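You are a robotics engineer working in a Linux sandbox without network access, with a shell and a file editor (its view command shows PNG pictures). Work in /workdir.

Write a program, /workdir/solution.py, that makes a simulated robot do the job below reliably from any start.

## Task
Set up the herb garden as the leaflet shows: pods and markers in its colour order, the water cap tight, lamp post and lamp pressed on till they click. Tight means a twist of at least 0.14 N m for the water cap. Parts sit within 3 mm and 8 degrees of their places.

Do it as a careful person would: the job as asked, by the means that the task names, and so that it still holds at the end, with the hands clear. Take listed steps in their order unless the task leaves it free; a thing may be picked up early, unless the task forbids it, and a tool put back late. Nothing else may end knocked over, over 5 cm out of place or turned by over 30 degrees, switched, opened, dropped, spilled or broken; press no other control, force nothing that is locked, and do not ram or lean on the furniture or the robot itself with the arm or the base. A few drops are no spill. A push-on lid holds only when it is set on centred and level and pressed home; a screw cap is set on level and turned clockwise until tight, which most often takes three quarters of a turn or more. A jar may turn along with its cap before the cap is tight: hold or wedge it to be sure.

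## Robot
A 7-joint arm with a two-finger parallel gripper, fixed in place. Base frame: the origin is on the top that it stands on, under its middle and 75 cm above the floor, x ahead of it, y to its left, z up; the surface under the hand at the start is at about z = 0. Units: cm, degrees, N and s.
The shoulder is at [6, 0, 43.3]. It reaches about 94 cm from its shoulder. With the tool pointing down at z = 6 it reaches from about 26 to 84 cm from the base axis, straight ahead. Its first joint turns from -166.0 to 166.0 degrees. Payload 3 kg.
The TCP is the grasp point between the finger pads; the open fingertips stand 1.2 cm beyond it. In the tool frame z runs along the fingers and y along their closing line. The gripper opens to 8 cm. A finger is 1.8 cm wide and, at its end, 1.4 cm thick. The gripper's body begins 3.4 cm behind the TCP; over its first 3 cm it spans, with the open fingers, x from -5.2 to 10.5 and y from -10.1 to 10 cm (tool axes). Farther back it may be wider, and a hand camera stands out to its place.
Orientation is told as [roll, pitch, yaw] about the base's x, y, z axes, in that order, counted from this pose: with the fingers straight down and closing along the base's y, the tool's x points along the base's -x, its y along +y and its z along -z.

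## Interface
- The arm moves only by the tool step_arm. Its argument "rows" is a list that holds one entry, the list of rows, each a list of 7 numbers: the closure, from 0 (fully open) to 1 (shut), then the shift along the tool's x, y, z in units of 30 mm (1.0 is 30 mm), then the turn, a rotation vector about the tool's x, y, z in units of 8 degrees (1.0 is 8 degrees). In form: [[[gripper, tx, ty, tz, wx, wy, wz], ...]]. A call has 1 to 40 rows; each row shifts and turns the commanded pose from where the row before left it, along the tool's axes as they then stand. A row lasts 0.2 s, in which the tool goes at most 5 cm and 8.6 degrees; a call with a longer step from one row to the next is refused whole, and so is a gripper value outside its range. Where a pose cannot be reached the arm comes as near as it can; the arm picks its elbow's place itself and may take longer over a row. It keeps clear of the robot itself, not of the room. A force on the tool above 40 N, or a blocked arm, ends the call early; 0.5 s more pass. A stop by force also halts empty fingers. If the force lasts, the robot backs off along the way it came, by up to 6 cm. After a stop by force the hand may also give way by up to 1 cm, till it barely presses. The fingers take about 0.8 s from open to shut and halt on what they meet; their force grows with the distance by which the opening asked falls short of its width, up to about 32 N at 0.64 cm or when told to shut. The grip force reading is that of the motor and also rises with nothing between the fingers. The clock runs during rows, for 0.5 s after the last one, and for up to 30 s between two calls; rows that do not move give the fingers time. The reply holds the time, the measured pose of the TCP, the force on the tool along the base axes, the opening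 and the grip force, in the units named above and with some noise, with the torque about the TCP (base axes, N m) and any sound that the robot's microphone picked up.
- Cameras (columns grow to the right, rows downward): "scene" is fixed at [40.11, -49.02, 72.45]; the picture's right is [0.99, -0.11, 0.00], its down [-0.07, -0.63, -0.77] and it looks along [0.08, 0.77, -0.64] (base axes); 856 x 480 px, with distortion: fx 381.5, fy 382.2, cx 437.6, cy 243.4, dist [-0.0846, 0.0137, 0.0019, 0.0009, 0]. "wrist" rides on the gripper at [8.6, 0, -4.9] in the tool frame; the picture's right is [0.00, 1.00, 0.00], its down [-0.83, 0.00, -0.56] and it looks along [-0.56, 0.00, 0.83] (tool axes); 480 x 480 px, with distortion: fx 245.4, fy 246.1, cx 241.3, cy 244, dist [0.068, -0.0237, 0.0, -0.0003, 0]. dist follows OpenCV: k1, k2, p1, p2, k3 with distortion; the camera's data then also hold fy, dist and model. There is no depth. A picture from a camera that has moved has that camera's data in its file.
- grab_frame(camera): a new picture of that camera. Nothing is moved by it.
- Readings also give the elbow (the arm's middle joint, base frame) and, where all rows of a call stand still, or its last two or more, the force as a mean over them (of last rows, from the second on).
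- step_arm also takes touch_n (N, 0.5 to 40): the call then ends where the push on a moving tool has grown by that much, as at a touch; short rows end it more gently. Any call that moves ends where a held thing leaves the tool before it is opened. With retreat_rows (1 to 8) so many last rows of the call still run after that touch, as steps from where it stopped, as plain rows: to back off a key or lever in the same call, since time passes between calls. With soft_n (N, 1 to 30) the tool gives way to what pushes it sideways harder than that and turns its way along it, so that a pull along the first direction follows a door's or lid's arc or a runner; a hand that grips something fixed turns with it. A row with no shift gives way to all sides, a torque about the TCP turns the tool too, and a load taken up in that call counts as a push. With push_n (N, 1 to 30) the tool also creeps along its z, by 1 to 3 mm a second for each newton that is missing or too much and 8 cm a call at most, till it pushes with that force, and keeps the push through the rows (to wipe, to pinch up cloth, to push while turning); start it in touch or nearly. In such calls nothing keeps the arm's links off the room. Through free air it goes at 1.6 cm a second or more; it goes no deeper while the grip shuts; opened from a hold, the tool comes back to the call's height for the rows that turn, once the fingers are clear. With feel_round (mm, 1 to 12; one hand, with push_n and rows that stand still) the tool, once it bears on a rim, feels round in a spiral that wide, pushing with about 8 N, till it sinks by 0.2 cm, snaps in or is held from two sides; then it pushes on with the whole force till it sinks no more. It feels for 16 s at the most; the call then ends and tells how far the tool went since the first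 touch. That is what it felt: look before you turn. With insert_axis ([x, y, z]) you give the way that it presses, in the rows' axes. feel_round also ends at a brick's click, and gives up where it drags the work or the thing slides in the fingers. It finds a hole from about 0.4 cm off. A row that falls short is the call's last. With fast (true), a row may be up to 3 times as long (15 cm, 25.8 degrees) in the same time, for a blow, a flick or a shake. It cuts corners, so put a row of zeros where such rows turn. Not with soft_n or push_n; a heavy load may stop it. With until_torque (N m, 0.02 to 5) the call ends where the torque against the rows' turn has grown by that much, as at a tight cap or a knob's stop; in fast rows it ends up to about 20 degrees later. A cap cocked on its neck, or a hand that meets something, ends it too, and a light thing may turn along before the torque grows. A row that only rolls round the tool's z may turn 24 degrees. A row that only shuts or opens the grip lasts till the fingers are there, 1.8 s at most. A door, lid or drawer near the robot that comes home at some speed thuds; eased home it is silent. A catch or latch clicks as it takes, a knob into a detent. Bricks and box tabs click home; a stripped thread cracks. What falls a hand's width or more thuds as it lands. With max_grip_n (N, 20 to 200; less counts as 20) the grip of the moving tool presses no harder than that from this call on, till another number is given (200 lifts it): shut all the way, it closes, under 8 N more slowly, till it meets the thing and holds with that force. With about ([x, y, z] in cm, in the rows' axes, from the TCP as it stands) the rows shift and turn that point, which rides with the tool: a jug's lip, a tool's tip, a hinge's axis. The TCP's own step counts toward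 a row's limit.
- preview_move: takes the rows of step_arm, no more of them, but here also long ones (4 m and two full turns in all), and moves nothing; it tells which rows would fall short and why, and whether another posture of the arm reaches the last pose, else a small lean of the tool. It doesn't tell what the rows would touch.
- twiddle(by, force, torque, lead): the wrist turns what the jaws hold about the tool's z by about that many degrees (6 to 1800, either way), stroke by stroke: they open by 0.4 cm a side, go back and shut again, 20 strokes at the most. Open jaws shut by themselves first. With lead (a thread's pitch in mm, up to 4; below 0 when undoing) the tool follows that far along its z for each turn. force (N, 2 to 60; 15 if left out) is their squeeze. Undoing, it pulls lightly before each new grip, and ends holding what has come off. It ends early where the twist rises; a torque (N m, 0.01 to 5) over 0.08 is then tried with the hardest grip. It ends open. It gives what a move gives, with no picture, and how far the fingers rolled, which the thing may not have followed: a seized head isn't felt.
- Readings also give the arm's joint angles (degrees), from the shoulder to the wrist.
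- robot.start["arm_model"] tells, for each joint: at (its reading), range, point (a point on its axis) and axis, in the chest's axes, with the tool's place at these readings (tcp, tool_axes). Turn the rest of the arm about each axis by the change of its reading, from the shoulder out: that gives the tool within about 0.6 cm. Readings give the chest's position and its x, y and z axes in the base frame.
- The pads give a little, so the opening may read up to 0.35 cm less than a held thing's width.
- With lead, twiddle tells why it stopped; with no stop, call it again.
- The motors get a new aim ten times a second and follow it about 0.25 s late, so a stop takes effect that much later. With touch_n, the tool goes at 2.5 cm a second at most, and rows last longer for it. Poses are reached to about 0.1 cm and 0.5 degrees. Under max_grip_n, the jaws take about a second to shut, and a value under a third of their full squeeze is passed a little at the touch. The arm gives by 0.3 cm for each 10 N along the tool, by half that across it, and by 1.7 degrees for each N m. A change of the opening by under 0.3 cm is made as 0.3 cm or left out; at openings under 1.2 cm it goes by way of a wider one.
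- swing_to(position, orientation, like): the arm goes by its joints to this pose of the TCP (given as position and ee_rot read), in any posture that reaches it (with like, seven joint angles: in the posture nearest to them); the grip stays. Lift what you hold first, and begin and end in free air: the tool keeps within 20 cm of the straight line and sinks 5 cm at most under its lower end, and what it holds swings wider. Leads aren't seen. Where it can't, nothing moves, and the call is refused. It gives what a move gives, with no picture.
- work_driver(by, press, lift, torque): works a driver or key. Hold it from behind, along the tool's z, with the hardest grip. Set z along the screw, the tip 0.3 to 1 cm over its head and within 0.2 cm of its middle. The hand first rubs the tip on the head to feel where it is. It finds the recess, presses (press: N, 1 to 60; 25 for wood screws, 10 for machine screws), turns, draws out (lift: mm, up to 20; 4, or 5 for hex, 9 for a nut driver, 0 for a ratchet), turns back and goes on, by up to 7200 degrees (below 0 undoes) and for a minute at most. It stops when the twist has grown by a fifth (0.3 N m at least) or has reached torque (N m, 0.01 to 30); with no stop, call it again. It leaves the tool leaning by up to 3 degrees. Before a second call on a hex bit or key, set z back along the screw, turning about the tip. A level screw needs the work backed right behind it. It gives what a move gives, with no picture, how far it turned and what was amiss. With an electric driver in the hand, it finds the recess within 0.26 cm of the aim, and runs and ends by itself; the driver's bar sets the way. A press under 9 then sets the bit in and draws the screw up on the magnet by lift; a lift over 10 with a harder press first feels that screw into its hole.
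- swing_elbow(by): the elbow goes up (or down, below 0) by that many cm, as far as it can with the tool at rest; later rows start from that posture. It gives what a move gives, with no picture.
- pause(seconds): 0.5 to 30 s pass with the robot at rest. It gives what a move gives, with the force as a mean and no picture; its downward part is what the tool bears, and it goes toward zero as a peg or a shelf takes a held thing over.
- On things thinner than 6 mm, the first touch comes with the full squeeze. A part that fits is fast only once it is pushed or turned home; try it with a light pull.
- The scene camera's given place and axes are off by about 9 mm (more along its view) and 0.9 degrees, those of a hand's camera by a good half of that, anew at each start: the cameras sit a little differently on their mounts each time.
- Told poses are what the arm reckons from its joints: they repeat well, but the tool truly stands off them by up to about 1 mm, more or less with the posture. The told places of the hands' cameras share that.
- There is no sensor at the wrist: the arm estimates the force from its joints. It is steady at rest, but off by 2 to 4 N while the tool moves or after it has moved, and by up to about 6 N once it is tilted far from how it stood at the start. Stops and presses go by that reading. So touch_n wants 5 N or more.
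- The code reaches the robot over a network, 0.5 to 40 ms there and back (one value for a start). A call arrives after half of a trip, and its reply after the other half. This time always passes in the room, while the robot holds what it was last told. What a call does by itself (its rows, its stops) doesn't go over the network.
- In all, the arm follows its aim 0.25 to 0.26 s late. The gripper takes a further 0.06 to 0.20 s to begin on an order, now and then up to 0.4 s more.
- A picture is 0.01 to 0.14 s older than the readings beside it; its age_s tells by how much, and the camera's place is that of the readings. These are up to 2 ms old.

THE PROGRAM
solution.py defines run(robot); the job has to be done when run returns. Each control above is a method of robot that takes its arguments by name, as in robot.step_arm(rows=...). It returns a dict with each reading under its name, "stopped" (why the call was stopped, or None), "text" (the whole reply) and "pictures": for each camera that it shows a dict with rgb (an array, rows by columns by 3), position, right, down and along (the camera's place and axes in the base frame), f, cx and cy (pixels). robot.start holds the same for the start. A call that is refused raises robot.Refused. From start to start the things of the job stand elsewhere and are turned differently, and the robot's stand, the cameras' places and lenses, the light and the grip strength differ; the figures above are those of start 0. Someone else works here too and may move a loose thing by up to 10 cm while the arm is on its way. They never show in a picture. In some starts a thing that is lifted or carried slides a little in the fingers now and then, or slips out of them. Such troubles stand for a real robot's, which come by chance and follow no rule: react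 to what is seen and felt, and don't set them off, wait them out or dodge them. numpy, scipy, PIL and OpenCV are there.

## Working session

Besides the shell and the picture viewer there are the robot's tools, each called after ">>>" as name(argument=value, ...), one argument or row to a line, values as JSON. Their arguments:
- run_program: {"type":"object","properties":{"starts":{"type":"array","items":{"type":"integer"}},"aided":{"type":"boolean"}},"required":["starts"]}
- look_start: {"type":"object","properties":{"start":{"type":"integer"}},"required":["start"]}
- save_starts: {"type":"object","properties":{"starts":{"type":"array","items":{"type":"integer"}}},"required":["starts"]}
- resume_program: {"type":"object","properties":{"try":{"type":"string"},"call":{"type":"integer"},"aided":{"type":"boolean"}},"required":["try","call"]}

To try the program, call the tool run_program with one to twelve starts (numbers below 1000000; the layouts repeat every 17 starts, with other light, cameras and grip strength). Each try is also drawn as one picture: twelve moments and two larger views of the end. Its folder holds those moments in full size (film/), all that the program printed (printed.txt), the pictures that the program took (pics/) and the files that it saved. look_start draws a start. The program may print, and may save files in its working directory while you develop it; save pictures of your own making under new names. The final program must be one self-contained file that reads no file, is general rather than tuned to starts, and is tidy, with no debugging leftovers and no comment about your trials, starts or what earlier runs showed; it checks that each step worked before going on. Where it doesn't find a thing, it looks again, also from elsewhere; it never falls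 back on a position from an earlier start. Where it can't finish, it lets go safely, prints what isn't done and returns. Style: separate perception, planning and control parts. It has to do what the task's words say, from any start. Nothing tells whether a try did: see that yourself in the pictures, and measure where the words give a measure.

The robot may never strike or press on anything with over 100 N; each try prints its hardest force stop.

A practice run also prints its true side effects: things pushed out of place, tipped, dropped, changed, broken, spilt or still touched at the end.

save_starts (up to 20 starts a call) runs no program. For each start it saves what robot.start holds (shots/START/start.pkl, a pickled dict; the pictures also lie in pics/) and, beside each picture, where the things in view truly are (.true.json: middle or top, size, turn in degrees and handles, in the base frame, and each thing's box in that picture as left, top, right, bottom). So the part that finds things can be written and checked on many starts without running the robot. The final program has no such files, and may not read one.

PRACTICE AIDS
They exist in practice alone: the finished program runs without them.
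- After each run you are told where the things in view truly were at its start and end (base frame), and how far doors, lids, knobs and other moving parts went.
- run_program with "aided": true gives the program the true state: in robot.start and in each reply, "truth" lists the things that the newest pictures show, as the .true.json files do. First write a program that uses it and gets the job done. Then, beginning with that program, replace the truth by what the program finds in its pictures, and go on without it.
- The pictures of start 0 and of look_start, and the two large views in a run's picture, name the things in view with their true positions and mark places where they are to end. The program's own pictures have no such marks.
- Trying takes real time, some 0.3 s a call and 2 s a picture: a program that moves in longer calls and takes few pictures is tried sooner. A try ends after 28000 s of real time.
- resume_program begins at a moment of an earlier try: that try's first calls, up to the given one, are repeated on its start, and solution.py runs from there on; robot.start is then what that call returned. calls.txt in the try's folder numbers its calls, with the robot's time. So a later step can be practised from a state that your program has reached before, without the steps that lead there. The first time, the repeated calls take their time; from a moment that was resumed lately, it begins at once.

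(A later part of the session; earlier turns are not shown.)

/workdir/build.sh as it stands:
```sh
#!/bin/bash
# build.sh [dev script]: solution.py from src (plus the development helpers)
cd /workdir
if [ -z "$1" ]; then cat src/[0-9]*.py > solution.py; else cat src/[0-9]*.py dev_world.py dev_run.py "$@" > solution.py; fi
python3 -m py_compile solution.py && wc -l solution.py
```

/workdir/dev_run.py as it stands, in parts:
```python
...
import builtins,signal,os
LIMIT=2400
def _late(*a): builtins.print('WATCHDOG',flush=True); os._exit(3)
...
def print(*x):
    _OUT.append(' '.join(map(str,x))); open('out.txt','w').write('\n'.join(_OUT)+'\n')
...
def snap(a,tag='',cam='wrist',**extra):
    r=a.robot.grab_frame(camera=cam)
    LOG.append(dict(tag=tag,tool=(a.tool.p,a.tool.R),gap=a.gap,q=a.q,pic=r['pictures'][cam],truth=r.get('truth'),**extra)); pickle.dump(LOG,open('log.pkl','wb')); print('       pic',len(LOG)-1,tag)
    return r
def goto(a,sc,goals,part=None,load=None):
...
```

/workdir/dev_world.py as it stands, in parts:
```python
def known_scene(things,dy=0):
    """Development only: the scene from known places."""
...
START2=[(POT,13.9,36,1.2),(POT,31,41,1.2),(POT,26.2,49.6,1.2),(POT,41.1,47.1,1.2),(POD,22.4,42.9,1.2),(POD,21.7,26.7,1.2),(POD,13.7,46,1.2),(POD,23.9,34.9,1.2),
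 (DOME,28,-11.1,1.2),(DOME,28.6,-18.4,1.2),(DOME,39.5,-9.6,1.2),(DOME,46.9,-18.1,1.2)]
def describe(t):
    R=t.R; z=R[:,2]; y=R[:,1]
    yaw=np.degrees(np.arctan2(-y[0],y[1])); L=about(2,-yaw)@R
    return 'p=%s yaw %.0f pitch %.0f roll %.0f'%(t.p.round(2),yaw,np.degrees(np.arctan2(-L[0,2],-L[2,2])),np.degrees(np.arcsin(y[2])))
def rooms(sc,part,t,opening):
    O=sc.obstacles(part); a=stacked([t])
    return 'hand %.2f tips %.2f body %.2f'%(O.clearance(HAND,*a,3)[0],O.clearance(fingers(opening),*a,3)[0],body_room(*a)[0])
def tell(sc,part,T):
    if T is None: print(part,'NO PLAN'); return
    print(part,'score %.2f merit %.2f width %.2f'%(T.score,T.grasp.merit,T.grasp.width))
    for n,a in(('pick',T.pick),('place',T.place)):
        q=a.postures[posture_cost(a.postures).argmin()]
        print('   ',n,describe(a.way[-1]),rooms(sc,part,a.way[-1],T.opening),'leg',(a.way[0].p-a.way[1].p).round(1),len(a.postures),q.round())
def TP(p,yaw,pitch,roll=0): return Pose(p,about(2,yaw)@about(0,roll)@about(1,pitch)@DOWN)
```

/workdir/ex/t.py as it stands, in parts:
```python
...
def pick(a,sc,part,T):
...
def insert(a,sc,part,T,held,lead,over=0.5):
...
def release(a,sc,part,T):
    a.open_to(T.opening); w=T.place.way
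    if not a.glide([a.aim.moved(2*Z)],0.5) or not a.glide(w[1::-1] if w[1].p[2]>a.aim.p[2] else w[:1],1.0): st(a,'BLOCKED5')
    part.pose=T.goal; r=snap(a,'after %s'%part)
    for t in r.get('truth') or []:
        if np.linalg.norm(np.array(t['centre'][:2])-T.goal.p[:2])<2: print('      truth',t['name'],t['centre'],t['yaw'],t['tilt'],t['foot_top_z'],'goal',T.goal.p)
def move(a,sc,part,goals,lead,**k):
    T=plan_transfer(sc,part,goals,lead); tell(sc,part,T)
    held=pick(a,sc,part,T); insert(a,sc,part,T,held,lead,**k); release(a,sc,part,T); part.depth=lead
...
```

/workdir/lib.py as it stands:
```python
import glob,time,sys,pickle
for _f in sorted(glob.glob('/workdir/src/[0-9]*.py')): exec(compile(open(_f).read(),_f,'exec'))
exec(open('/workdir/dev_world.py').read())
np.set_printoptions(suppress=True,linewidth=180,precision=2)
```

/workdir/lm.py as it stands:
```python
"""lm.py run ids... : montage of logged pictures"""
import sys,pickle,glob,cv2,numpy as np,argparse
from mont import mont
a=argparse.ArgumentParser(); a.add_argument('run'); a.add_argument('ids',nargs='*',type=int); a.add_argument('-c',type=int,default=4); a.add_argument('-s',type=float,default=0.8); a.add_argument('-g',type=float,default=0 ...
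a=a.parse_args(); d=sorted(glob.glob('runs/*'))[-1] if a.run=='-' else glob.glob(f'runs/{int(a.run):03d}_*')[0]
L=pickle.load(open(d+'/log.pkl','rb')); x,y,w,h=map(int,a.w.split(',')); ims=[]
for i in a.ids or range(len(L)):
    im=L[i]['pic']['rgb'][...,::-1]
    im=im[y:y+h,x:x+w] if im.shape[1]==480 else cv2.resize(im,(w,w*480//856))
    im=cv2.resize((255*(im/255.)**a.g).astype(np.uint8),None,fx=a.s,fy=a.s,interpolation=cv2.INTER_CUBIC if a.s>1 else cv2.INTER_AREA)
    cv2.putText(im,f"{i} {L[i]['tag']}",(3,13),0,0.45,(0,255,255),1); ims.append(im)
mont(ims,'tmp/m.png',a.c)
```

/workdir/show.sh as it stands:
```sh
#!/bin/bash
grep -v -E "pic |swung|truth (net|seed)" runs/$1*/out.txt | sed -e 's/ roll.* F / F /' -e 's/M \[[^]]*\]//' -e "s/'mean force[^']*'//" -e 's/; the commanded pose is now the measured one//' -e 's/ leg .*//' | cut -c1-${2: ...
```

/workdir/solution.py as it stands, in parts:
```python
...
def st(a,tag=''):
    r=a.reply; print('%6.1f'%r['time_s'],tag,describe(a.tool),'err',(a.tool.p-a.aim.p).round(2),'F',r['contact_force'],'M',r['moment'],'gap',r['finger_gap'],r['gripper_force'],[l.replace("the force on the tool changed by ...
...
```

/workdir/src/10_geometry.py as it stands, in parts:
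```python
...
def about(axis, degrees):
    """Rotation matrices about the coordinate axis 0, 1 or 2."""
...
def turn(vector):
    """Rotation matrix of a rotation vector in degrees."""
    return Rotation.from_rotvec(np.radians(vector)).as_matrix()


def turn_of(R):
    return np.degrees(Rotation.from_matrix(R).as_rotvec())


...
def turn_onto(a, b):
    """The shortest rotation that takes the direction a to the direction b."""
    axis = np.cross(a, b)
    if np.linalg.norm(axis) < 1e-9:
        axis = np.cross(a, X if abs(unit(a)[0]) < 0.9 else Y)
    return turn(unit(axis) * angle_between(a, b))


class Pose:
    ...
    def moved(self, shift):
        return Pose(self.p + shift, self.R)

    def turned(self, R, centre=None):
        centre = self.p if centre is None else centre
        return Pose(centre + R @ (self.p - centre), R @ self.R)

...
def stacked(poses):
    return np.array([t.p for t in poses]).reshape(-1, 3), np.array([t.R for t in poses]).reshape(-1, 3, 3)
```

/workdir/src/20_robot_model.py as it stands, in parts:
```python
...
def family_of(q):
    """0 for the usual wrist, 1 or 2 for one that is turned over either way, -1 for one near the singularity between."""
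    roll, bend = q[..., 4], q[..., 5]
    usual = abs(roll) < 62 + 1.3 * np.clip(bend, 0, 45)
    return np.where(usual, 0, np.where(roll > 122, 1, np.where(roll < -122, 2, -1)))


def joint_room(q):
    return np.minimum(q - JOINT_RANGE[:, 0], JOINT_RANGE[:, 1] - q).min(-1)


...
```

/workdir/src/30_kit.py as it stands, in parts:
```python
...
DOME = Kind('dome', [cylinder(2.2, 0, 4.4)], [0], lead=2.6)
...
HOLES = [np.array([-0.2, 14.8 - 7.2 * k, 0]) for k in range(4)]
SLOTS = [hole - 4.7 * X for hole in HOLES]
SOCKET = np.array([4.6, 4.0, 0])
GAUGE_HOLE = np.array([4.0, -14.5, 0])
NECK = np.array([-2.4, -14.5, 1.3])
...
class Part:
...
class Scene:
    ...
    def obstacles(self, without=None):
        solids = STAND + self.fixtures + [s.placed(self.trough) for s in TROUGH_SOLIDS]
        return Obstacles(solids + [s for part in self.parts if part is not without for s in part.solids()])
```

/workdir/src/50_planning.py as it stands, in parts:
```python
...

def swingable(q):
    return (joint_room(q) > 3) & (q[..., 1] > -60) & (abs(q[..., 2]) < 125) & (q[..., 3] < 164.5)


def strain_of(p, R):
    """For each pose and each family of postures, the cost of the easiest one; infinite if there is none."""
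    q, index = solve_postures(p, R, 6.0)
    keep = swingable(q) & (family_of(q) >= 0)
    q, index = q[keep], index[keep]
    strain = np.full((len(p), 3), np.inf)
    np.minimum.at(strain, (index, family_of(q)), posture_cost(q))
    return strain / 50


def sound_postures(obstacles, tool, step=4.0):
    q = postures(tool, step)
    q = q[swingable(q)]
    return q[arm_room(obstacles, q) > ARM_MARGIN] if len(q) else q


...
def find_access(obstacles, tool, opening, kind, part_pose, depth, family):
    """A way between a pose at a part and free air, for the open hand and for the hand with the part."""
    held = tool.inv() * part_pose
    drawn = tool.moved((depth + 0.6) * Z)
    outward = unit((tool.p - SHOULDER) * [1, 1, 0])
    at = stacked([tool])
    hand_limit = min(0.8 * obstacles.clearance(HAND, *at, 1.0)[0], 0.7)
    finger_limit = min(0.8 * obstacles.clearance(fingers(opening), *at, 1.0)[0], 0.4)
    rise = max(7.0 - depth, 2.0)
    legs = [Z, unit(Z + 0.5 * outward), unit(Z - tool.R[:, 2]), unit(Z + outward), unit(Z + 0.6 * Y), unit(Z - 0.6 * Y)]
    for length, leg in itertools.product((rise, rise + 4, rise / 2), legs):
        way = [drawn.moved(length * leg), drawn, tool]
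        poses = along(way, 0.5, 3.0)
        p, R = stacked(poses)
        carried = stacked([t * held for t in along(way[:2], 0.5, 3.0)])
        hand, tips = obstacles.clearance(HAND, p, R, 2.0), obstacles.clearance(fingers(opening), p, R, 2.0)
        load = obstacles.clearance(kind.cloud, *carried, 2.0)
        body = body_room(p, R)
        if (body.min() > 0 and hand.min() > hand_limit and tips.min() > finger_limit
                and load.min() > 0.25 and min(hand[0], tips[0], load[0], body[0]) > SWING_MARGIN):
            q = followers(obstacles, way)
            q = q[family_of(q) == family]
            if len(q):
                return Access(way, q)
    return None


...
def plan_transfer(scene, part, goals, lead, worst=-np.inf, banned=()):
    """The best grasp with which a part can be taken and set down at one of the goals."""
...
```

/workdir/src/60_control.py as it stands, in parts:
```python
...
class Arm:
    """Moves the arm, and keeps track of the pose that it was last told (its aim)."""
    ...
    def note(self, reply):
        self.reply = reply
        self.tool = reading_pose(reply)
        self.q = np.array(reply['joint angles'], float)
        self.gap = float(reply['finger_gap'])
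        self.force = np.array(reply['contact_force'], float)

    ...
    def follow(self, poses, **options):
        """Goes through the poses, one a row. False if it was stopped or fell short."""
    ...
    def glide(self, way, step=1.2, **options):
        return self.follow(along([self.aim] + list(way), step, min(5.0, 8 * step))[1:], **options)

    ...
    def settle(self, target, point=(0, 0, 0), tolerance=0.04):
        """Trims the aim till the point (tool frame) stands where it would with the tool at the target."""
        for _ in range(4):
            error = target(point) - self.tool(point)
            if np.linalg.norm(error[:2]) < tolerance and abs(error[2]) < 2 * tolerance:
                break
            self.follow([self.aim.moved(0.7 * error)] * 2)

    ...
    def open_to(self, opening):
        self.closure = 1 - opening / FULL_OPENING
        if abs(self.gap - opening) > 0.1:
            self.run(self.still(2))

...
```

```bash
cd /workdir && cat > ex/a.py <<'E'
def truth(a,tag,names=('cap','post','lamp','gauge')):
    r=snap(a,tag)
    for t in r.get('truth') or []:
        if any(n in t['name'] for n in names): print('      truth',t['name'],t['centre'],t['yaw'],t['tilt'],t['foot_top_z'])
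def press(a,sc,part,top,yaw):
    a.open_to(0.5); G=TP(top+1.2*Z,yaw,0); goto(a,sc,G.moved(4*Z)); a.glide([G.moved(0.8*Z)],0.6); a.glide([G.moved(-1*Z)],0.1,touch_n=5); st(a,'touch')
    for k in range(14):
        a.follow([a.aim.moved(-0.1*Z)]); st(a,'press tip %.2f'%(a.tool.p[2]-1.2))
        if a.force[2]>30: break
    a.glide([G.moved(5*Z)]); truth(a,'pressed')
def run(robot):
    a=Arm(robot); sc=known_scene(START2,-0.05); P=sc.parts
    for h in HOLES: P.append(Part(DOME,sc.trough*Pose(h+.4*Z)))
    gauge,cap,post,lamp=P[4:8]
    goto(a,sc,TP((38,15,30),0,30)); snap(a,'view')
    move(a,sc,gauge,[sc.trough*Pose(GAUGE_HOLE-7.0*Z)],7.0,over=0.9)
    truth(a,'gauge')
    red=P[3]
    move(a,sc,red,[sc.trough*Pose(NECK-1.6*Z,about(2,y)) for y in range(0,360,30)],1.6)
    move(a,sc,red,[sc.trough*Pose(SLOTS[1]-1.6*Z)],1.6)
    move(a,sc,cap,[sc.trough*Pose(NECK-0.3*Z)],0.3,over=1.5)
    truth(a,'cap')
    top=sc.trough(NECK)+0*Z
    G=TP(top+[0,0,1.7],40,0)
    a.open_to(5.0); goto(a,sc,G.moved(6*Z),cap); truth(a,'over cap'); a.glide([G.moved(1*Z)],0.6,touch_n=6); a.settle(G.moved(1*Z)); a.glide([a.aim.moved(-1*Z)],0.2,touch_n=6); st(a,'at cap')
    for k in range(2):
        a.note(robot.twiddle(by=540,force=25,torque=0.2,lead=3)); a.aim=a.tool; a.closure=1-a.gap/8; st(a,'twiddle'); truth(a,'twiddled',('cap',))
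    a.open_to(5.5); a.glide([a.aim.moved(6*Z)]); truth(a,'cap done')
    T=plan_transfer(sc,post,[sc.trough*Pose(SOCKET-1.9*Z)],1.9); tell(sc,post,T)
    held=pick(a,sc,post,T); left=insert(a,sc,post,T,held,1.9,over=0.9)
    release(a,sc,post,T); truth(a,'post',('post',))
    press(a,sc,post,sc.trough(SOCKET)+(14.9+left)*Z,0)
    move(a,sc,lamp,[Pose((38,-30.5,0),about(2,90))] if 0 else [Pose((24.5,8.65,1.2))][:0]+[Pose((41,-24.9,0),about(2,y)) for y in (90,-90)],0.3,over=0.5) if 0 else None
    truth(a,'end')
E
cat > tmp/t1.py <<'E'
exec(open('lib.py').read()); exec(open('ex/t.py').read())
sc=known_scene([],-0.05); P=sc.parts
for h in HOLES: P.append(Part(DOME,sc.trough*Pose(h+.4*Z)))
for i in range(4): P[i].pose=sc.trough*Pose(SLOTS[i]-1.6*Z)
for part,goal in ((P[4],GAUGE_HOLE-7*Z),(P[5],NECK-.3*Z),(P[6],SOCKET-1.9*Z)): part.pose=sc.trough*Pose(goal)
lamp=P[7]; O=sc.obstacles(lamp)
for name,base in (('pick',lamp.pose.p+3.4*Z),('place',sc.trough(SOCKET+13*Z)+3.4*Z)):
  for yaw in (0,180):
    for pitch in range(-30,31,6):
        t=TP(base-0.4*TP(base,yaw,pitch).R[:,2]*[1,1,0],yaw,pitch)
        print(name,yaw,pitch,rooms(sc,lamp,t,6.0),[strain_of(*stacked([t.moved(h*Z)]))[0] for h in (0,4,8)])
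E
timeout 100 python3 tmp/t1.py
```

```text
pick 0 -30 hand -0.09 tips 1.91 body -0.24 [array([ inf,  inf, 1.15]), array([inf, inf, inf]), array([inf, inf, inf])]
pick 0 -24 hand -0.58 tips 1.94 body -0.12 [array([inf, inf, inf]), array([inf, inf, inf]), array([inf, inf, inf])]
pick 0 -18 hand -0.20 tips 1.98 body 0.07 [array([ inf, 0.88, 0.9 ]), array([inf, inf, inf]), array([inf, inf, inf])]
pick 0 -12 hand -0.88 tips 2.04 body 0.35 [array([ inf, 0.53, 0.58]), array([ inf, 0.8 , 0.77]), array([inf, inf, inf])]
pick 0 -6 hand -0.67 tips 2.11 body 0.72 [array([ inf, 0.22, 0.35]), array([ inf, 0.44, 0.44]), array([ inf, 0.66, 0.64])]
pick 0 0 hand 0.01 tips 2.20 body 1.17 [array([ inf, 0.11, 0.32]), array([ inf, 0.16, 0.26]), array([ inf, 0.31, 0.33])]
pick 0 6 hand -0.27 tips 2.11 body 1.71 [array([0.56, 0.07, 0.29]), array([ inf, 0.1 , 0.25]), array([ inf, 0.14, 0.24])]
pick 0 12 hand -0.88 tips 2.04 body 2.33 [array([0.38, 0.05, 0.28]), array([ inf, 0.1 , 0.25]), array([ inf, 0.2 , 0.24])]
pick 0 18 hand -1.26 tips 1.98 body 3.03 [array([0.39, 0.15, 0.26]), array([ inf, 0.24, 0.24]), array([ inf, 0.45, 0.45])]
pick 0 24 hand -1.75 tips 1.94 body 3.81 [array([0.15, 0.37, 0.37]), array([0.59, 0.57, 0.54]), array([inf, inf, inf])]
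pick 0 30 hand -0.06 tips 1.91 body 4.66 [array([0.12,  inf,  inf]), array([0.35,  inf,  inf]), array([0.7, inf, inf])]
pick 180 -30 hand -3.17 tips 1.91 body 9.25 [array([0.12,  inf,  inf]), array([0.39,  inf,  inf]), array([0.7, inf, inf])]
pick 180 -24 hand -2.61 tips 1.94 body 8.52 [array([0.16, 0.37, 0.37]), array([0.62, 0.57, 0.54]), array([inf, inf, inf])]
pick 180 -18 hand -1.57 tips 1.98 body 7.80 [array([0.39, 0.15, 0.15]), array([ inf, 0.24, 0.24]), array([ inf, 0.45, 0.45])]
pick 180 -12 hand -0.55 tips 2.04 body 7.12 [array([0.38, 0.05, 0.05]), array([inf, 0.1, 0.1]), array([ inf, 0.2 , 0.21])]
pick 180 -6 hand -0.03 tips 2.11 body 6.46 [array([0.56, 0.07, 0.07]), array([inf, 0.1, 0.1]), array([ inf, 0.14, 0.13])]
pick 180 0 hand -0.51 tips 2.20 body 5.85 [array([ inf, 0.11, 0.12]), array([ inf, 0.16, 0.16]), array([ inf, 0.31, 0.31])]
pick 180 6 hand -0.47 tips 2.11 body 5.28 [array([ inf, 0.22, 0.21]), array([ inf, 0.44, 0.44]), array([ inf, 0.66, 0.64])]
pick 180 12 hand -0.22 tips 2.04 body 4.76 [array([ inf, 0.53, 0.53]), array([ inf, 0.8 , 0.77]), array([inf, inf, inf])]
pick 180 18 hand 0.10 tips 1.98 body 4.26 [array([inf, inf, 0.9]), array([inf, inf, inf]), array([inf, inf, inf])]
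pick 180 24 hand 0.79 tips 1.94 body 3.16 [array([inf, inf, inf]), array([inf, inf, inf]), array([inf, inf, inf])]
pick 180 30 hand -0.49 tips 1.91 body 2.13 [array([ inf,  inf, 1.15]), array([inf, inf, inf]), array([inf, inf, inf])]
place 0 -30 hand 3.00 tips 2.15 body 19.21 [array([0.73, 0.26, 0.51]), array([0.53, 0.54, 0.54]), array([0.69, 0.66, 0.7 ])]
place 0 -24 hand 3.00 tips 2.15 body 19.34 [array([0.45, 0.17, 0.52]), array([0.49, 0.55, 0.78]), array([0.6 , 1.2 , 1.06])]
place 0 -18 hand 3.00 tips 2.16 body 19.57 [array([0.47, 0.36, 0.6 ]), array([0.44, 0.77, 1.1 ]), array([0.44,  inf,  inf])]
place 0 -12 hand 3.00 tips 2.16 body 19.88 [array([0.42, 0.7 , 0.86]), array([0.32,  inf,  inf]), array([0.23,  inf,  inf])]
place 0 -6 hand 3.00 tips 2.16 body 20.28 [array([0.28,  inf,  inf]), array([0.16,  inf,  inf]), array([0.12,  inf,  inf])]
place 0 0 hand 3.00 tips 2.17 body 20.77 [array([0.19,  inf,  inf]), array([0.11,  inf,  inf]), array([0.08,  inf,  inf])]
place 0 6 hand 3.00 tips 2.16 body 21.34 [array([0.22,  inf,  inf]), array([0.07,  inf,  inf]), array([0.05,  inf,  inf])]
place 0 12 hand 3.00 tips 2.16 body 21.98 [array([0.44,  inf,  inf]), array([0.06,  inf,  inf]), array([0.03,  inf,  inf])]
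place 0 18 hand 3.00 tips 2.16 body 22.69 [array([0.38,  inf,  inf]), array([0.2, inf, inf]), array([0.02,  inf,  inf])]
place 0 24 hand 3.00 tips 2.15 body 23.47 [array([0.08,  inf,  inf]), array([0.44,  inf,  inf]), array([0.13,  inf,  inf])]
place 0 30 hand 3.00 tips 2.15 body 24.31 [array([0.01,  inf,  inf]), array([0.18,  inf,  inf]), array([0.4, inf, inf])]
place 180 -30 hand 3.00 tips 2.15 body 28.63 [array([0.01,  inf,  inf]), array([0.18,  inf,  inf]), array([0.4, inf, inf])]
place 180 -24 hand 3.00 tips 2.15 body 28.02 [array([0.08,  inf,  inf]), array([0.44,  inf,  inf]), array([0.13,  inf,  inf])]
place 180 -18 hand 3.00 tips 2.16 body 27.38 [array([0.38,  inf,  inf]), array([0.2, inf, inf]), array([0.02,  inf,  inf])]
place 180 -12 hand 3.00 tips 2.16 body 26.72 [array([0.44,  inf,  inf]), array([0.06,  inf,  inf]), array([0.03,  inf,  inf])]
place 180 -6 hand 3.00 tips 2.16 body 26.04 [array([0.22,  inf,  inf]), array([0.07,  inf,  inf]), array([0.05,  inf,  inf])]
place 180 0 hand 3.00 tips 2.17 body 25.36 [array([0.19,  inf,  inf]), array([0.11,  inf,  inf]), array([0.08,  inf,  inf])]
place 180 6 hand 3.00 tips 2.16 body 24.68 [array([0.28,  inf,  inf]), array([0.16,  inf,  inf]), array([0.12,  inf,  inf])]
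place 180 12 hand 3.00 tips 2.16 body 24.01 [array([0.42, 0.7 , 0.86]), array([0.32,  inf,  inf]), array([0.23,  inf,  inf])]
place 180 18 hand 3.00 tips 2.16 body 23.35 [array([0.47, 0.36, 0.6 ]), array([0.44, 0.77, 1.1 ]), array([0.44,  inf,  inf])]
place 180 24 hand 3.00 tips 2.15 body 22.72 [array([0.45, 0.17, 0.52]), array([0.49, 0.55, 0.78]), array([0.6 , 1.2 , 1.06])]
place 180 30 hand 3.00 tips 2.15 body 21.79 [array([0.68, 0.28, 0.48]), array([0.53, 0.54, 0.54]), array([0.69, 0.66, 0.7 ])]
```

```bash
cd /workdir && python3 - <<'E'
s=open('src/50_planning.py').read()
s=s.replace('''def swingable(q):
    return (joint_room(q) > 3) & (q[..., 1] > -60) & (abs(q[..., 2]) < 125) & (q[..., 3] < 164.5)
''','''def bearable(q):
    return (joint_room(q) > 3) & (q[..., 1] > -60) & (abs(q[..., 2]) < 125)


def swingable(q):
    return bearable(q) & (q[..., 3] < 164.5)
''')
s=s.replace("keep = swingable(q) & (family_of(q) >= 0)","keep = bearable(q) & (family_of(q) >= 0)")
s=s.replace('''    for length, leg in itertools.product((rise, rise + 4, rise / 2), legs):
        way = [drawn.moved(length * leg), drawn, tool]
''','''    upright = turn_of(turn_onto(tool.R[:, 2], -Z))
    rightings = (0, 0.8) if 10 < np.linalg.norm(upright) < 35 else (0,)
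    for righting, length, leg in itertools.product(rightings, (rise, rise + 4, rise / 2), legs):
        way = [drawn.moved(length * leg).turned(turn(righting * upright)), drawn, tool]
        if not (family_of(sound_postures(obstacles, way[0])) == family).any():
            continue
''')
open('src/50_planning.py','w').write(s)
E
cat > tmp/t1.py <<'E'
exec(open('lib.py').read()); exec(open('ex/t.py').read())
for dy in (0,5):
  sc=known_scene([],dy); P=sc.parts
  for h in HOLES: P.append(Part(DOME,sc.trough*Pose(h+.4*Z)))
  for i in range(4): P[i].pose=sc.trough*Pose(SLOTS[i]-1.6*Z)
  for part,goal,lead in ((P[4],GAUGE_HOLE-7*Z,7),(P[5],NECK-.3*Z,.3),(P[6],SOCKET-1.9*Z,1.9),(P[7],SOCKET+13*Z,1.9)):
    t=time.time(); T=plan_transfer(sc,part,[sc.trough*Pose(goal)],lead); tell(sc,part,T); print('    t %.1f'%(time.time()-t)); part.pose=sc.trough*Pose(goal)
    if T: print('    ',describe(T.pick.way[0]))
E
timeout 200 python3 tmp/t1.py
```

```text
float gauge score 0.03 merit 1.11 width 1.20
    pick p=[ 22.5 -17.8  10.8] yaw -60 pitch -5 roll 0 hand 3.00 tips 3.00 body 3.55 leg [0.  0.  4.6] 3 [ -71.    7.   34.  158.  155.  -13. -133.]
    place p=[40.2  1.2 11.4] yaw -20 pitch -5 roll 0 hand 2.42 tips 1.33 body 14.04 leg [0. 0. 2.] 9 [ -21.   15.   31.  139.  156.  -25. -130.]
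    t 2.5
     p=[ 22.5 -17.8  18.4] yaw -60 pitch -5 roll 0
water cap score -4.37 merit 0.15 width 3.60
    pick p=[17.89 11.13  3.1 ] yaw -10 pitch 25 roll 0 hand 0.60 tips 0.43 body 1.85 leg [2.3 2.1 6.3] 1 [-22.  51.  54. 151. 123. -30. -85.]
    place p=[33.66  0.82 11.7 ] yaw -110 pitch 25 roll 0 hand 3.00 tips 1.17 body 8.19 leg [0.  0.  6.7] 30 [-87.  35.  77. 152. 149. -18. -55.]
    t 2.4
     p=[20.18 13.27  9.96] yaw -10 pitch 25 roll 0
lamp post score -0.62 merit 0.23 width 1.50
    pick p=[17.5  20.13 13.5 ] yaw 90 pitch 50 roll 0 hand 3.00 tips 2.04 body 10.36 leg [0.  0.  4.6] 21 [ 33.   6.  37. 154. -19.  71.  -4.]
    place p=[40.8  20.13 19.2 ] yaw 90 pitch 50 roll 0 hand 3.00 tips 3.00 body 25.59 leg [0.  0.  5.1] 48 [  5.  16.  41. 131. -41.  84. -19.]
    t 1.8
     p=[17.5  20.13 21.1 ] yaw 90 pitch 50 roll 0
lamp score -7.51 merit 0.16 width 4.60
    pick p=[25.66  8.7   4.7 ] yaw 180 pitch 21 roll 0 hand 0.74 tips 2.06 body 4.84 leg [1.4 0.6 3.1] 2 [  15.   21.    7.  164. -158.   27.   -1.]
    place p=[41.96 19.7  25.3 ] yaw 180 pitch 21 roll 0 hand 3.00 tips 2.18 body 24.27 leg [ 0.  -2.6  4.4] 6 [ -62.  -18.   83.  135. -159.  -29.    8.]
    t 11.1
     p=[27.09  9.33  8.43] yaw 180 pitch 21 roll 0
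float gauge score -0.42 merit 1.23 width 1.20
    pick p=[ 22.5 -12.8  10.4] yaw -60 pitch -0 roll 0 hand 3.00 tips 3.00 body 1.34 leg [0.  0.  4.6] 2 [  -1.    8.  -44.  160. -158.  -15. -187.]
    place p=[40.2  6.2 11. ] yaw -20 pitch -0 roll 0 hand 2.61 tips 1.00 body 15.69 leg [ 0.  -1.   1.7] 1 [  32.   20.  -29.  134. -161.  -30. -172.]
    t 3.6
     p=[ 22.5 -12.8  18. ] yaw -60 pitch -0 roll 0
water cap score -4.44 merit 0.15 width 3.60
    pick p=[17.89 16.13  3.1 ] yaw -10 pitch 25 roll 0 hand 0.60 tips 0.43 body 4.16 leg [ 1.5 -0.3  6.8] 2 [-16.  50.  54. 149. 128. -28. -85.]
    place p=[33.73  5.81 11.7 ] yaw -100 pitch 25 roll 0 hand 3.00 tips 1.17 body 8.85 leg [0.  0.  6.7] 30 [-76.  35.  76. 151. 150. -19. -55.]
    t 3.4
     p=[19.39 15.87 10.53] yaw -10 pitch 25 roll 0
lamp post score -0.37 merit 0.43 width 1.50
    pick p=[17.5  24.84 15.3 ] yaw 90 pitch 40 roll 0 hand 3.00 tips 3.00 body 12.90 leg [0.  0.  4.6] 18 [-20.  65.  88. 147. -56. 102.  32.]
    place p=[40.8  24.84 21.  ] yaw 90 pitch 40 roll 0 hand 3.00 tips 3.00 body 28.34 leg [0.  0.  5.1] 50 [  3.  13.  45. 129. -35.  78. -22.]
    t 0.4
     p=[17.5  24.84 22.9 ] yaw 90 pitch 40 roll 0
lamp score -3.09 merit 0.21 width 4.60
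    pick p=[25.08 13.7   4.4 ] yaw 180 pitch 33 roll 0 hand 1.52 tips 1.70 body 5.23 leg [0.  3.6 6. ] 14 [ 117.   33.  -50.  160. -150.   14.   44.]
    place p=[41.38 24.7  25.  ] yaw 180 pitch 33 roll 0 hand 3.00 tips 2.15 body 24.69 leg [0.  0.  5.1] 24 [ 128.   31.  -95.  134. -153.  -23.   17.]
    t 1.6
     p=[25.08 17.3  11.  ] yaw 180 pitch 33 roll 0
```

```bash
cd /workdir && python3 - <<'E'
s=open('ex/a.py').read()
a=s.index("    move(a,sc,lamp,[Pose((38")
s=s[:a]+'''    post.pose=sc.trough*Pose(SOCKET-1.9*Z)
    T=plan_transfer(sc,lamp,[sc.trough*Pose(SOCKET+13*Z)],1.9); tell(sc,lamp,T)
    held=pick(a,sc,lamp,T); left=insert(a,sc,lamp,T,held,1.9,over=0.9); truth(a,'lamp in')
    release(a,sc,lamp,T); truth(a,'lamp',('lamp',))
    press(a,sc,lamp,sc.trough(SOCKET)+(13+2.7+left)*Z,0); snap(a,'scene','scene')
    goto(a,sc,TP((38,5,36),0,20)); truth(a,'end')
'''
open('ex/a.py','w').write(s)
E
sed -i 's/^LIMIT=2400/LIMIT=900/' dev_run.py; ./build.sh ex/t.py ex/a.py
```

```text
1037 solution.py
```

>>> run_program(
  starts=[2],
  aided=true,
)

```text
start 2: the program crashed; ended at 43 s after 25 calls; force stops 0; side effects: none; picture: runs/018_start2/film.png
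truly, at the start (base frame, cm): net pot middle [13.9, 36.0, 4.1], turned -49.0 degrees; seed pod middle [22.4, 42.9, 4.6], turned 9.0 degrees; pod dome middle [28.0, -11.1, 3.4], turned -57.0 degrees; herb marker middle [18.0, -5.8, 3.4], turned -90.0 degrees; net pot middle [31.0, 41.0, 4.1], turned -90.0 degrees; seed pod middle [21.7, 26.7, 4.6], turned -126.0 degrees; pod dome middle [28.6, -18.4, 3.4], turned 167.0 degrees; herb marker middle [18.0, 4.2, 3.4], turned -90.0 degrees; net pot middle [26.2, 49.6, 4.1], turned 53.0 degrees; seed pod middle [13.7, 46.0, 4.6], turned -117.0 degrees; pod dome middle [39.5, -9.6, 3.4], turned -90.0 degrees; herb marker middle [18.0, -10.8, 3.4], turned -90.0 degrees; net pot middle [41.1, 47.1, 4.1], turned 148.0 degrees; seed pod middle [23.9, 34.9, 4.6], turned -123.0 degrees; pod dome middle [46.9, -18.1, 3.4], turned -28.0 degrees; herb marker middle [18.0, -0.8, 3.4], turned -90.0 degrees
truly, at the end (base frame, cm): net pot middle [13.9, 36.0, 4.1], turned -49.0 degrees; seed pod middle [22.4, 42.9, 4.6], turned 9.0 degrees; pod dome middle [28.0, -11.1, 3.4], turned -57.0 degrees; herb marker middle [18.0, -5.8, 3.4], turned -90.0 degrees; net pot middle [31.0, 41.0, 4.1], turned -90.0 degrees; seed pod middle [21.7, 26.7, 4.6], turned -126.0 degrees; pod dome middle [28.6, -18.4, 3.4], turned 167.0 degrees; herb marker middle [18.0, 4.2, 3.4], turned -90.0 degrees; net pot middle [26.2, 49.6, 4.1], turned 53.0 degrees; seed pod middle [13.7, 46.0, 4.6], turned -117.0 degrees; pod dome middle [39.5, -9.6, 3.4], turned -90.0 degrees; herb marker middle [18.0, -10.8, 3.4], turned -90.0 degrees; net pot middle [41.1, 47.1, 4.1], turned 148.0 degrees; seed pod middle [23.9, 34.9, 4.6], turned -123.0 degrees;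 pod dome middle [46.9, -18.1, 3.4], turned -28.0 degrees; herb marker middle [18.0, -0.8, 3.4], turned -90.0 degrees
Traceback (most recent call last):
  File "solution.py", line 1018, in run
    move(a,sc,red,[sc.trough*Pose(NECK-1.6*Z,about(2,y)) for y in range(0,360,30)],1.6)
    ~~~~^^^^^^^^^^^^^^^^^^^^^^^^^^^^^^^^^^^^^^^^^^^^^^^^^^^^^^^^^^^^^^^^^^^^^^^^^^^^^^^
  File "solution.py", line 987, in move
    held=pick(a,sc,part,T); insert(a,sc,part,T,held,lead,**k); release(a,sc,part,T); part.depth=lead
  File "solution.py", line 954, in pick
    a.open_to(T.opening); w=T.pick.way
              ^^^^^^^^^
AttributeError: 'NoneType' object has no attribute 'opening'
```

```bash
cd /workdir; ./show.sh 018 300
```

```text
float gauge score 0.04 merit 1.11 width 1.20
    pick p=[ 22.5  -17.85  10.8 ] yaw -60 pitch -5 roll 0 hand 3.00 tips 3.00 body 3.59
    place p=[40.2   1.15 11.4 ] yaw -20 pitch -5 roll 0 hand 2.42 tips 1.33 body 14.03
  19.9 shut p=[ 22.5  -17.85  10.78] yaw -60 pitch -5 F [1.6, 0.1, 2.6]  gap 1.11 30.4 []
  38.7 insert left -0.24 p=[40.25  1.12 11.14] yaw -20 pitch -5 F [0.2, -0.3, 1.3]  gap 1.11 29.6 ['stopped in row 7: TOUCH']
red marker NO PLAN
```

```bash
cd /workdir && cat > tmp/t1.py <<'E'
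exec(open('lib.py').read()); exec(open('ex/t.py').read())
sc=known_scene(START2,-0.05); P=sc.parts
for h in HOLES: P.append(Part(DOME,sc.trough*Pose(h+.4*Z)))
P[4].pose=sc.trough*Pose(GAUGE_HOLE-7.2*Z)
for part,goal,lead in ((P[5],NECK-.3*Z,.3),(P[6],SOCKET-1.9*Z,1.9),(P[7],SOCKET+13*Z,1.9)):
    t=time.time(); T=plan_transfer(sc,part,[sc.trough*Pose(goal)],lead); tell(sc,part,T); print('    t %.1f'%(time.time()-t)); part.pose=sc.trough*Pose(goal)
E
timeout 200 python3 tmp/t1.py; tail -2 runs/018*/calls.txt
```

```text
water cap score -8.84 merit -1.41 width 3.60
    pick p=[17.89 11.08  3.7 ] yaw -10 pitch 20 roll 0 hand 0.30 tips 0.17 body 1.58 leg [2.3 2.1 6.3] 3 [  24.   32.   -6.  151. -139.  -20. -193.]
    place p=[33.66  0.77 12.3 ] yaw -110 pitch 20 roll 0 hand 3.00 tips 1.45 body 8.39 leg [0.  0.  6.7] 11 [ -62.   16.   39.  152. -149.  -20. -124.]
    t 1.4
lamp post score -0.62 merit 0.23 width 1.50
    pick p=[17.5  20.08 13.5 ] yaw 90 pitch 50 roll 0 hand 3.00 tips 2.04 body 10.31 leg [0.  0.  4.6] 21 [ 33.   6.  37. 154. -19.  71.  -4.]
    place p=[40.8  20.08 19.2 ] yaw 90 pitch 50 roll 0 hand 3.00 tips 3.00 body 25.56 leg [0.  0.  5.1] 48 [  5.  16.  41. 131. -41.  84. -19.]
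    t 1.6
lamp score -3.50 merit 0.68 width 4.60
    pick p=[23.92  8.65  4.4 ] yaw 180 pitch 18 roll 0 hand 1.82 tips 1.78 body 3.88 leg [0. 0. 7.] 9 [  15.   16.    0.  162. -152.    2.  -13.]
    place p=[40.22 19.65 25.  ] yaw 180 pitch 18 roll 0 hand 3.00 tips 2.15 body 22.93 leg [0.  0.  2.6] 4 [ 111.   18.  -85.  134. -161.  -29.   14.]
    t 3.0
24 43.4 s grab_frame
25 43.4 s grab_frame
```

```bash
cd /workdir && python3 - <<'E'
s=open('ex/a.py').read()
a=s.index("    goto(a,sc,TP((38,15,30),0,30)); snap"); b=s.index("    move(a,sc,cap")
s=s[:a]+"    gauge.pose=sc.trough*Pose(GAUGE_HOLE-7.2*Z)\n"+s[b:]
open('ex/a.py','w').write(s)
E
./build.sh ex/t.py ex/a.py
```

```text
1032 solution.py
```

>>> resume_program(
  try="018_start2",
  call=25,
  aided=true,
)

```text
start 2: the program ran to its end; ended at 303 s after 133 calls; force stops 0; side effects: none; picture: runs/019_start2/film.png
truly, at the start (base frame, cm): net pot middle [13.9, 36.0, 4.1], turned -49.0 degrees; seed pod middle [22.4, 42.9, 4.6], turned 9.0 degrees; pod dome middle [28.0, -11.1, 3.4], turned -57.0 degrees; herb marker middle [18.0, -5.8, 3.4], turned -90.0 degrees; net pot middle [31.0, 41.0, 4.1], turned -90.0 degrees; seed pod middle [21.7, 26.7, 4.6], turned -126.0 degrees; pod dome middle [28.6, -18.4, 3.4], turned 167.0 degrees; herb marker middle [18.0, 4.2, 3.4], turned -90.0 degrees; net pot middle [26.2, 49.6, 4.1], turned 53.0 degrees; seed pod middle [13.7, 46.0, 4.6], turned -117.0 degrees; pod dome middle [39.5, -9.6, 3.4], turned -90.0 degrees; herb marker middle [18.0, -10.8, 3.4], turned -90.0 degrees; net pot middle [41.1, 47.1, 4.1], turned 148.0 degrees; seed pod middle [23.9, 34.9, 4.6], turned -123.0 degrees; pod dome middle [46.9, -18.1, 3.4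], turned -28.0 degrees; herb marker middle [18.0, -0.8, 3.4], turned -90.0 degrees
truly, at the end (base frame, cm): net pot middle [13.9, 36.0, 4.1], turned -49.0 degrees; seed pod middle [22.4, 42.9, 4.6], turned 9.0 degrees; pod dome middle [28.0, -11.1, 3.4], turned -57.0 degrees; herb marker middle [18.0, -5.8, 3.4], turned -90.0 degrees; net pot middle [31.0, 41.0, 4.1], turned -90.0 degrees; seed pod middle [21.7, 26.7, 4.6], turned -126.0 degrees; pod dome middle [28.6, -18.4, 3.4], turned 167.0 degrees; herb marker middle [18.0, 4.2, 3.4], turned -90.0 degrees; net pot middle [26.2, 49.6, 4.1], turned 53.0 degrees; seed pod middle [13.7, 46.0, 4.6], turned -117.0 degrees; pod dome middle [39.5, -9.6, 3.4], turned -90.0 degrees; herb marker middle [18.0, -10.8, 3.4], turned -90.0 degrees; net pot middle [41.1, 47.1, 4.1], turned 148.0 degrees; seed pod middle [23.9, 34.9, 4.6], turned -123.0 degrees; pod dome middle [46.9, -18.1, 3.4], turned -28.0 degrees; herb marker middle [18.0, -0.8, 3.4], turned -90.0 degrees
```

```bash
cd /workdir; ./show.sh 019 330
```

```text
water cap score -8.84 merit -1.41 width 3.60
    pick p=[17.89 11.08  3.7 ] yaw -10 pitch 20 roll 0 hand 0.30 tips 0.17 body 1.58
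    place p=[33.66  0.77 12.3 ] yaw -110 pitch 20 roll 0 hand 3.00 tips 1.45 body 8.39
  64.5 shut p=[17.9  11.12  3.7 ] yaw -10 pitch 20 F [0.9, 1.0, 3.7]  gap 3.43 29.7 []
  75.4 insert left -0.18 p=[33.72  0.69 12.12] yaw -110 pitch 20 F [0.6, 1.6, 1.9]  gap 3.43 30.1 ['stopped in row 10: TOUCH']
  90.4 at cap p=[33.77  1.13 11.72] yaw 40 pitch -0 F [1.0, 0.1, 2.5]  gap 5.05 0.0 
 131.4 twiddle p=[34.07  0.88 11.35] yaw 39 pitch -0 F [0.7, -0.3, 0.1]  gap 5.37 0.0 [, 'fingers rolled: 540.0', 'strokes: 4']
 161.1 twiddle p=[33.85  0.85 11.12] yaw -78 pitch 0 F [0.2, -0.5, 1.1]  gap 5.37 0.1 [, 'fingers rolled: 344.0', 'strokes: 4', 'stopped: the twist at the wrist rose to the torque asked for']
lamp post score -0.62 merit 0.23 width 1.50
    pick p=[17.5  20.08 13.5 ] yaw 90 pitch 50 roll 0 hand 3.00 tips 2.04 body 10.31
    place p=[40.8  20.08 19.2 ] yaw 90 pitch 50 roll 0 hand 3.00 tips 3.00 body 25.56
 181.8 shut p=[17.52 20.01 13.48] yaw 90 pitch 50 F [2.3, -1.4, 1.1]  gap 1.46 30.5 []
 196.6 insert left 1.91 p=[40.9  19.95 21.09] yaw 90 pitch 50 F [1.7, -2.6, 0.7]  gap 1.46 30.9 ['stopped in row 7: TOUCH']
 206.4 feel left -0.94 p=[40.69 19.78 18.23] yaw 90 pitch 50 F [1.7, -2.7, 2.4]  gap 1.46 30.1 [, 'the tool went since the first touch: [-0.2, -0.22, -2.88]', 'stopped in row 3: it sank and bears again, or is held from two sides']
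 220.6 touch p=[40.88 19.69 23.96] yaw -0 pitch 0 F [0.0, -1.1, 1.8]  gap 0.54 0.1 ['stopped in row 13: TOUCH']
 221.4 press tip 22.77 p=[40.82 19.64 23.97] yaw -0 pitch 0 F [0.3, -0.8, 4.0]  gap 0.54 0.1 
 222.1 press tip 22.76 p=[40.89 19.67 23.96] yaw -0 pitch -0 F [0.0, -0.9, 6.2]  gap 0.54 0.1 
 222.9 press tip 22.75 p=[40.84 19.68 23.95] yaw -0 pitch -0 F [0.4, -0.8, 8.8]  gap 0.54 0.1 
 223.6 press tip 22.75 p=[40.93 19.74 23.95] yaw -0 pitch -0 F [0.0, -1.1, 11.0]  gap 0.54 0.1 
 224.4 press tip 22.75 p=[40.96 19.65 23.95] yaw -0 pitch -0 F [0.0, -1.0, 13.4]  gap 0.54 0.1 
 225.1 press tip 22.73 p=[40.96 19.74 23.93] yaw -0 pitch -0 F [0.0, -1.4, 15.7]  gap 0.54 0.2 
 225.9 press tip 22.64 p=[40.92 19.66 23.84] yaw -0 pitch -0 F [-2.1, -1.3, 17.2]  gap 0.54 0.3 ['heard: snap']
 226.6 press tip 22.64 p=[40.91 19.68 23.84] yaw -0 pitch -0 F [-1.4, -3.1, 19.0]  gap 0.54 0.3 
 227.4 press tip 22.63 p=[40.92 19.68 23.83] yaw -0 pitch -0 F [-2.5, -3.7, 21.8]  gap 0.54 0.8 
 228.1 press tip 22.63 p=[40.92 19.68 23.83] yaw -0 pitch -0 F [-3.2, -4.1, 24.5]  gap 0.54 0.1 
 228.9 press tip 22.63 p=[40.93 19.69 23.83] yaw -0 pitch -0 F [-4.3, -4.7, 27.4]  gap 0.54 0.1 
 229.6 press tip 22.63 p=[40.93 19.69 23.83] yaw -0 pitch -0 F [-4.9, -5.0, 29.9]  gap 0.54 0.5 
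 230.4 press tip 22.63 p=[40.94 19.7  23.83] yaw -0 pitch -0 F [-6.2, -5.6, 33.4]  gap 0.54 0.6 
lamp score -3.50 merit 0.68 width 4.60
    pick p=[23.92  8.65  4.4 ] yaw 180 pitch 18 roll 0 hand 1.82 tips 1.78 body 3.88
    place p=[40.22 19.65 25.  ] yaw 180 pitch 18 roll 0 hand 3.00 tips 2.15 body 22.93
 257.1 shut p=[23.97  8.66  4.4 ] yaw 180 pitch 18 F [-0.6, -0.6, 1.7]  gap 4.78 30.2 []
 272.7 insert left 0.79 p=[40.26 19.63 25.79] yaw -180 pitch 18 F [0.6, -0.4, 2.8]  gap 4.78 30.1 ['stopped in row 16: TOUCH']
 288.0 touch p=[40.82 19.68 25.61] yaw 0 pitch -0 F [0.7, -0.3, 1.2]  gap 0.51 0.2 
 288.8 press tip 24.30 p=[40.8  19.63 25.5 ] yaw 0 pitch -0 F [0.9, -0.5, 1.0]  gap 0.51 0.2 
 289.5 press tip 24.22 p=[40.8  19.63 25.42] yaw 0 pitch -0 F [0.8, -0.6, 1.6]  gap 0.51 0.0 
 290.3 press tip 24.09 p=[40.79 19.65 25.29] yaw 0 pitch -0 F [1.2, -0.6, 1.5]  gap 0.51 0.0 
 291.0 press tip 23.99 p=[40.82 19.66 25.19] yaw 0 pitch -0 F [0.8, -0.7, 1.2]  gap 0.51 0.2 
 291.8 press tip 23.89 p=[40.82 19.65 25.09] yaw 0 pitch 0 F [0.7, -0.8, 1.5]  gap 0.51 0.0 
 292.5 press tip 23.78 p=[40.82 19.64 24.98] yaw 0 pitch -0 F [0.6, -0.6, 1.3]  gap 0.51 0.0 
 293.3 press tip 23.66 p=[40.81 19.64 24.86] yaw 0 pitch -0 F [0.5, -0.4, 1.2]  gap 0.51 0.1 
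 294.0 press tip 23.55 p=[40.79 19.63 24.75] yaw 0 pitch -0 F [0.5, -0.8, 1.3]  gap 0.51 0.1 
 294.8 press tip 23.46 p=[40.79 19.65 24.66] yaw 0 pitch -0 F [0.3, -0.7, 1.4]  gap 0.51 0.1 
 295.5 press tip 23.35 p=[40.8  19.63 24.55] yaw 0 pitch -0 F [0.2, -0.5, 1.5]  gap 0.51 0.1 
 296.3 press tip 23.27 p=[40.81 19.63 24.47] yaw 0 pitch -0 F [0.3, -0.8, 1.3]  gap 0.51 0.1 
 297.0 press tip 23.27 p=[40.81 19.62 24.47] yaw 0 pitch -0 F [0.3, -0.7, 1.3]  gap 0.51 0.0 
 297.8 press tip 23.10 p=[40.83 19.63 24.3 ] yaw 0 pitch -0 F [0.3, -0.4, 1.5]  gap 0.51 0.1 
 298.5 press tip 23.00 p=[40.83 19.63 24.2 ] yaw 0 pitch -0 F [0.3, -0.3, 1.4]  gap 0.51 0.0 
```

View /workdir/runs/019_start2/film.png

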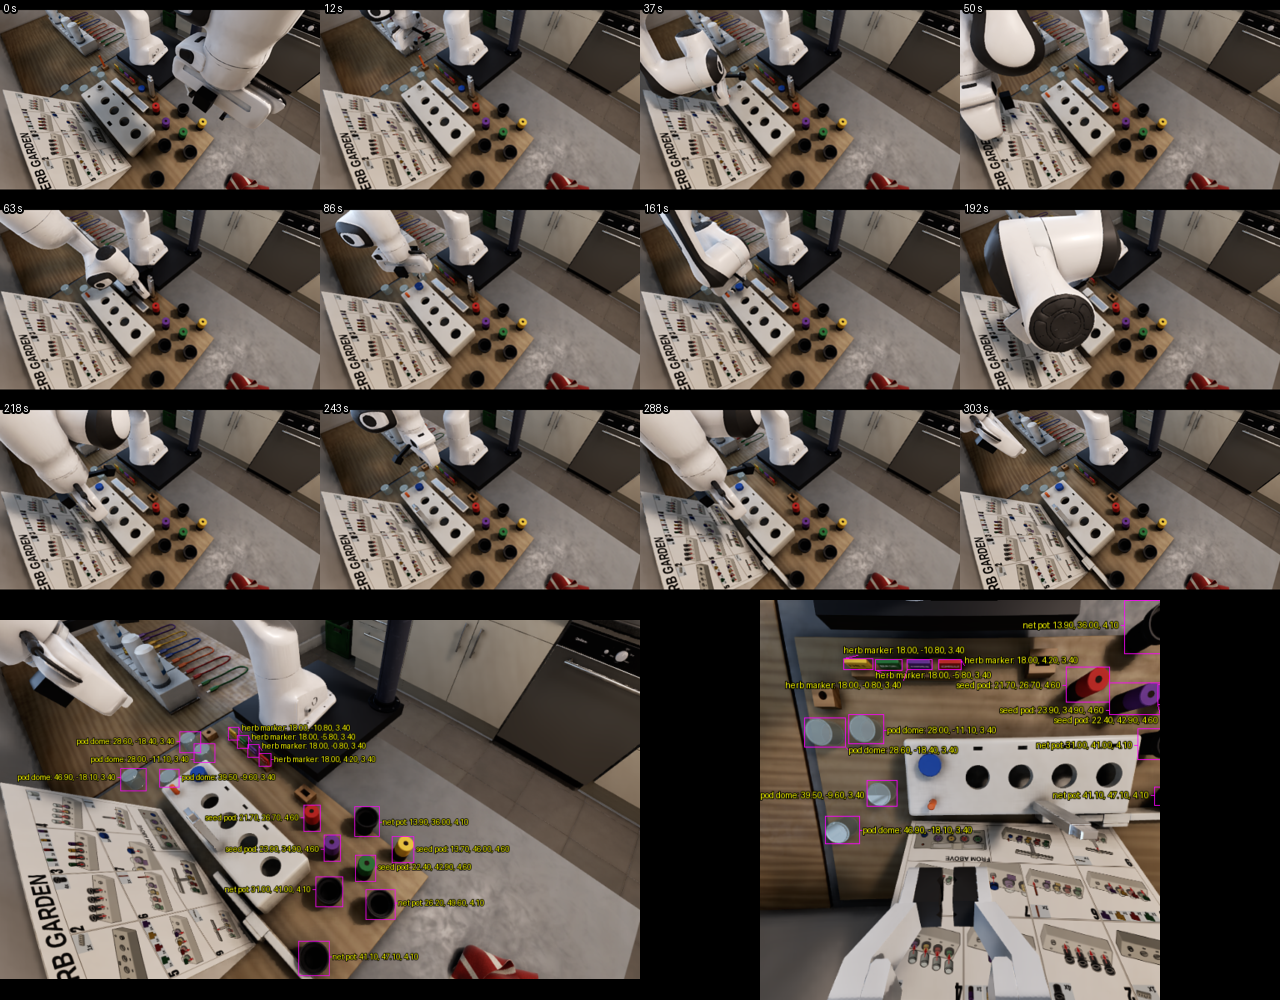

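```bash
cd /workdir && python3 lm.py 19 -c 7 -s 0.47; cat runs/019*/printed.txt | head; ls runs/019*/ runs/019*/film
```

```text
runs/019_start2/:
calls.txt
film
film.png
log.pkl
out.txt
pics
printed.txt
solution.py

runs/019_start2/film:
00_0s.png
01_12s.png
02_37s.png
03_50s.png
04_63s.png
05_86s.png
06_161s.png
07_192s.png
08_218s.png
09_243s.png
10_288s.png
11_303s.png
```

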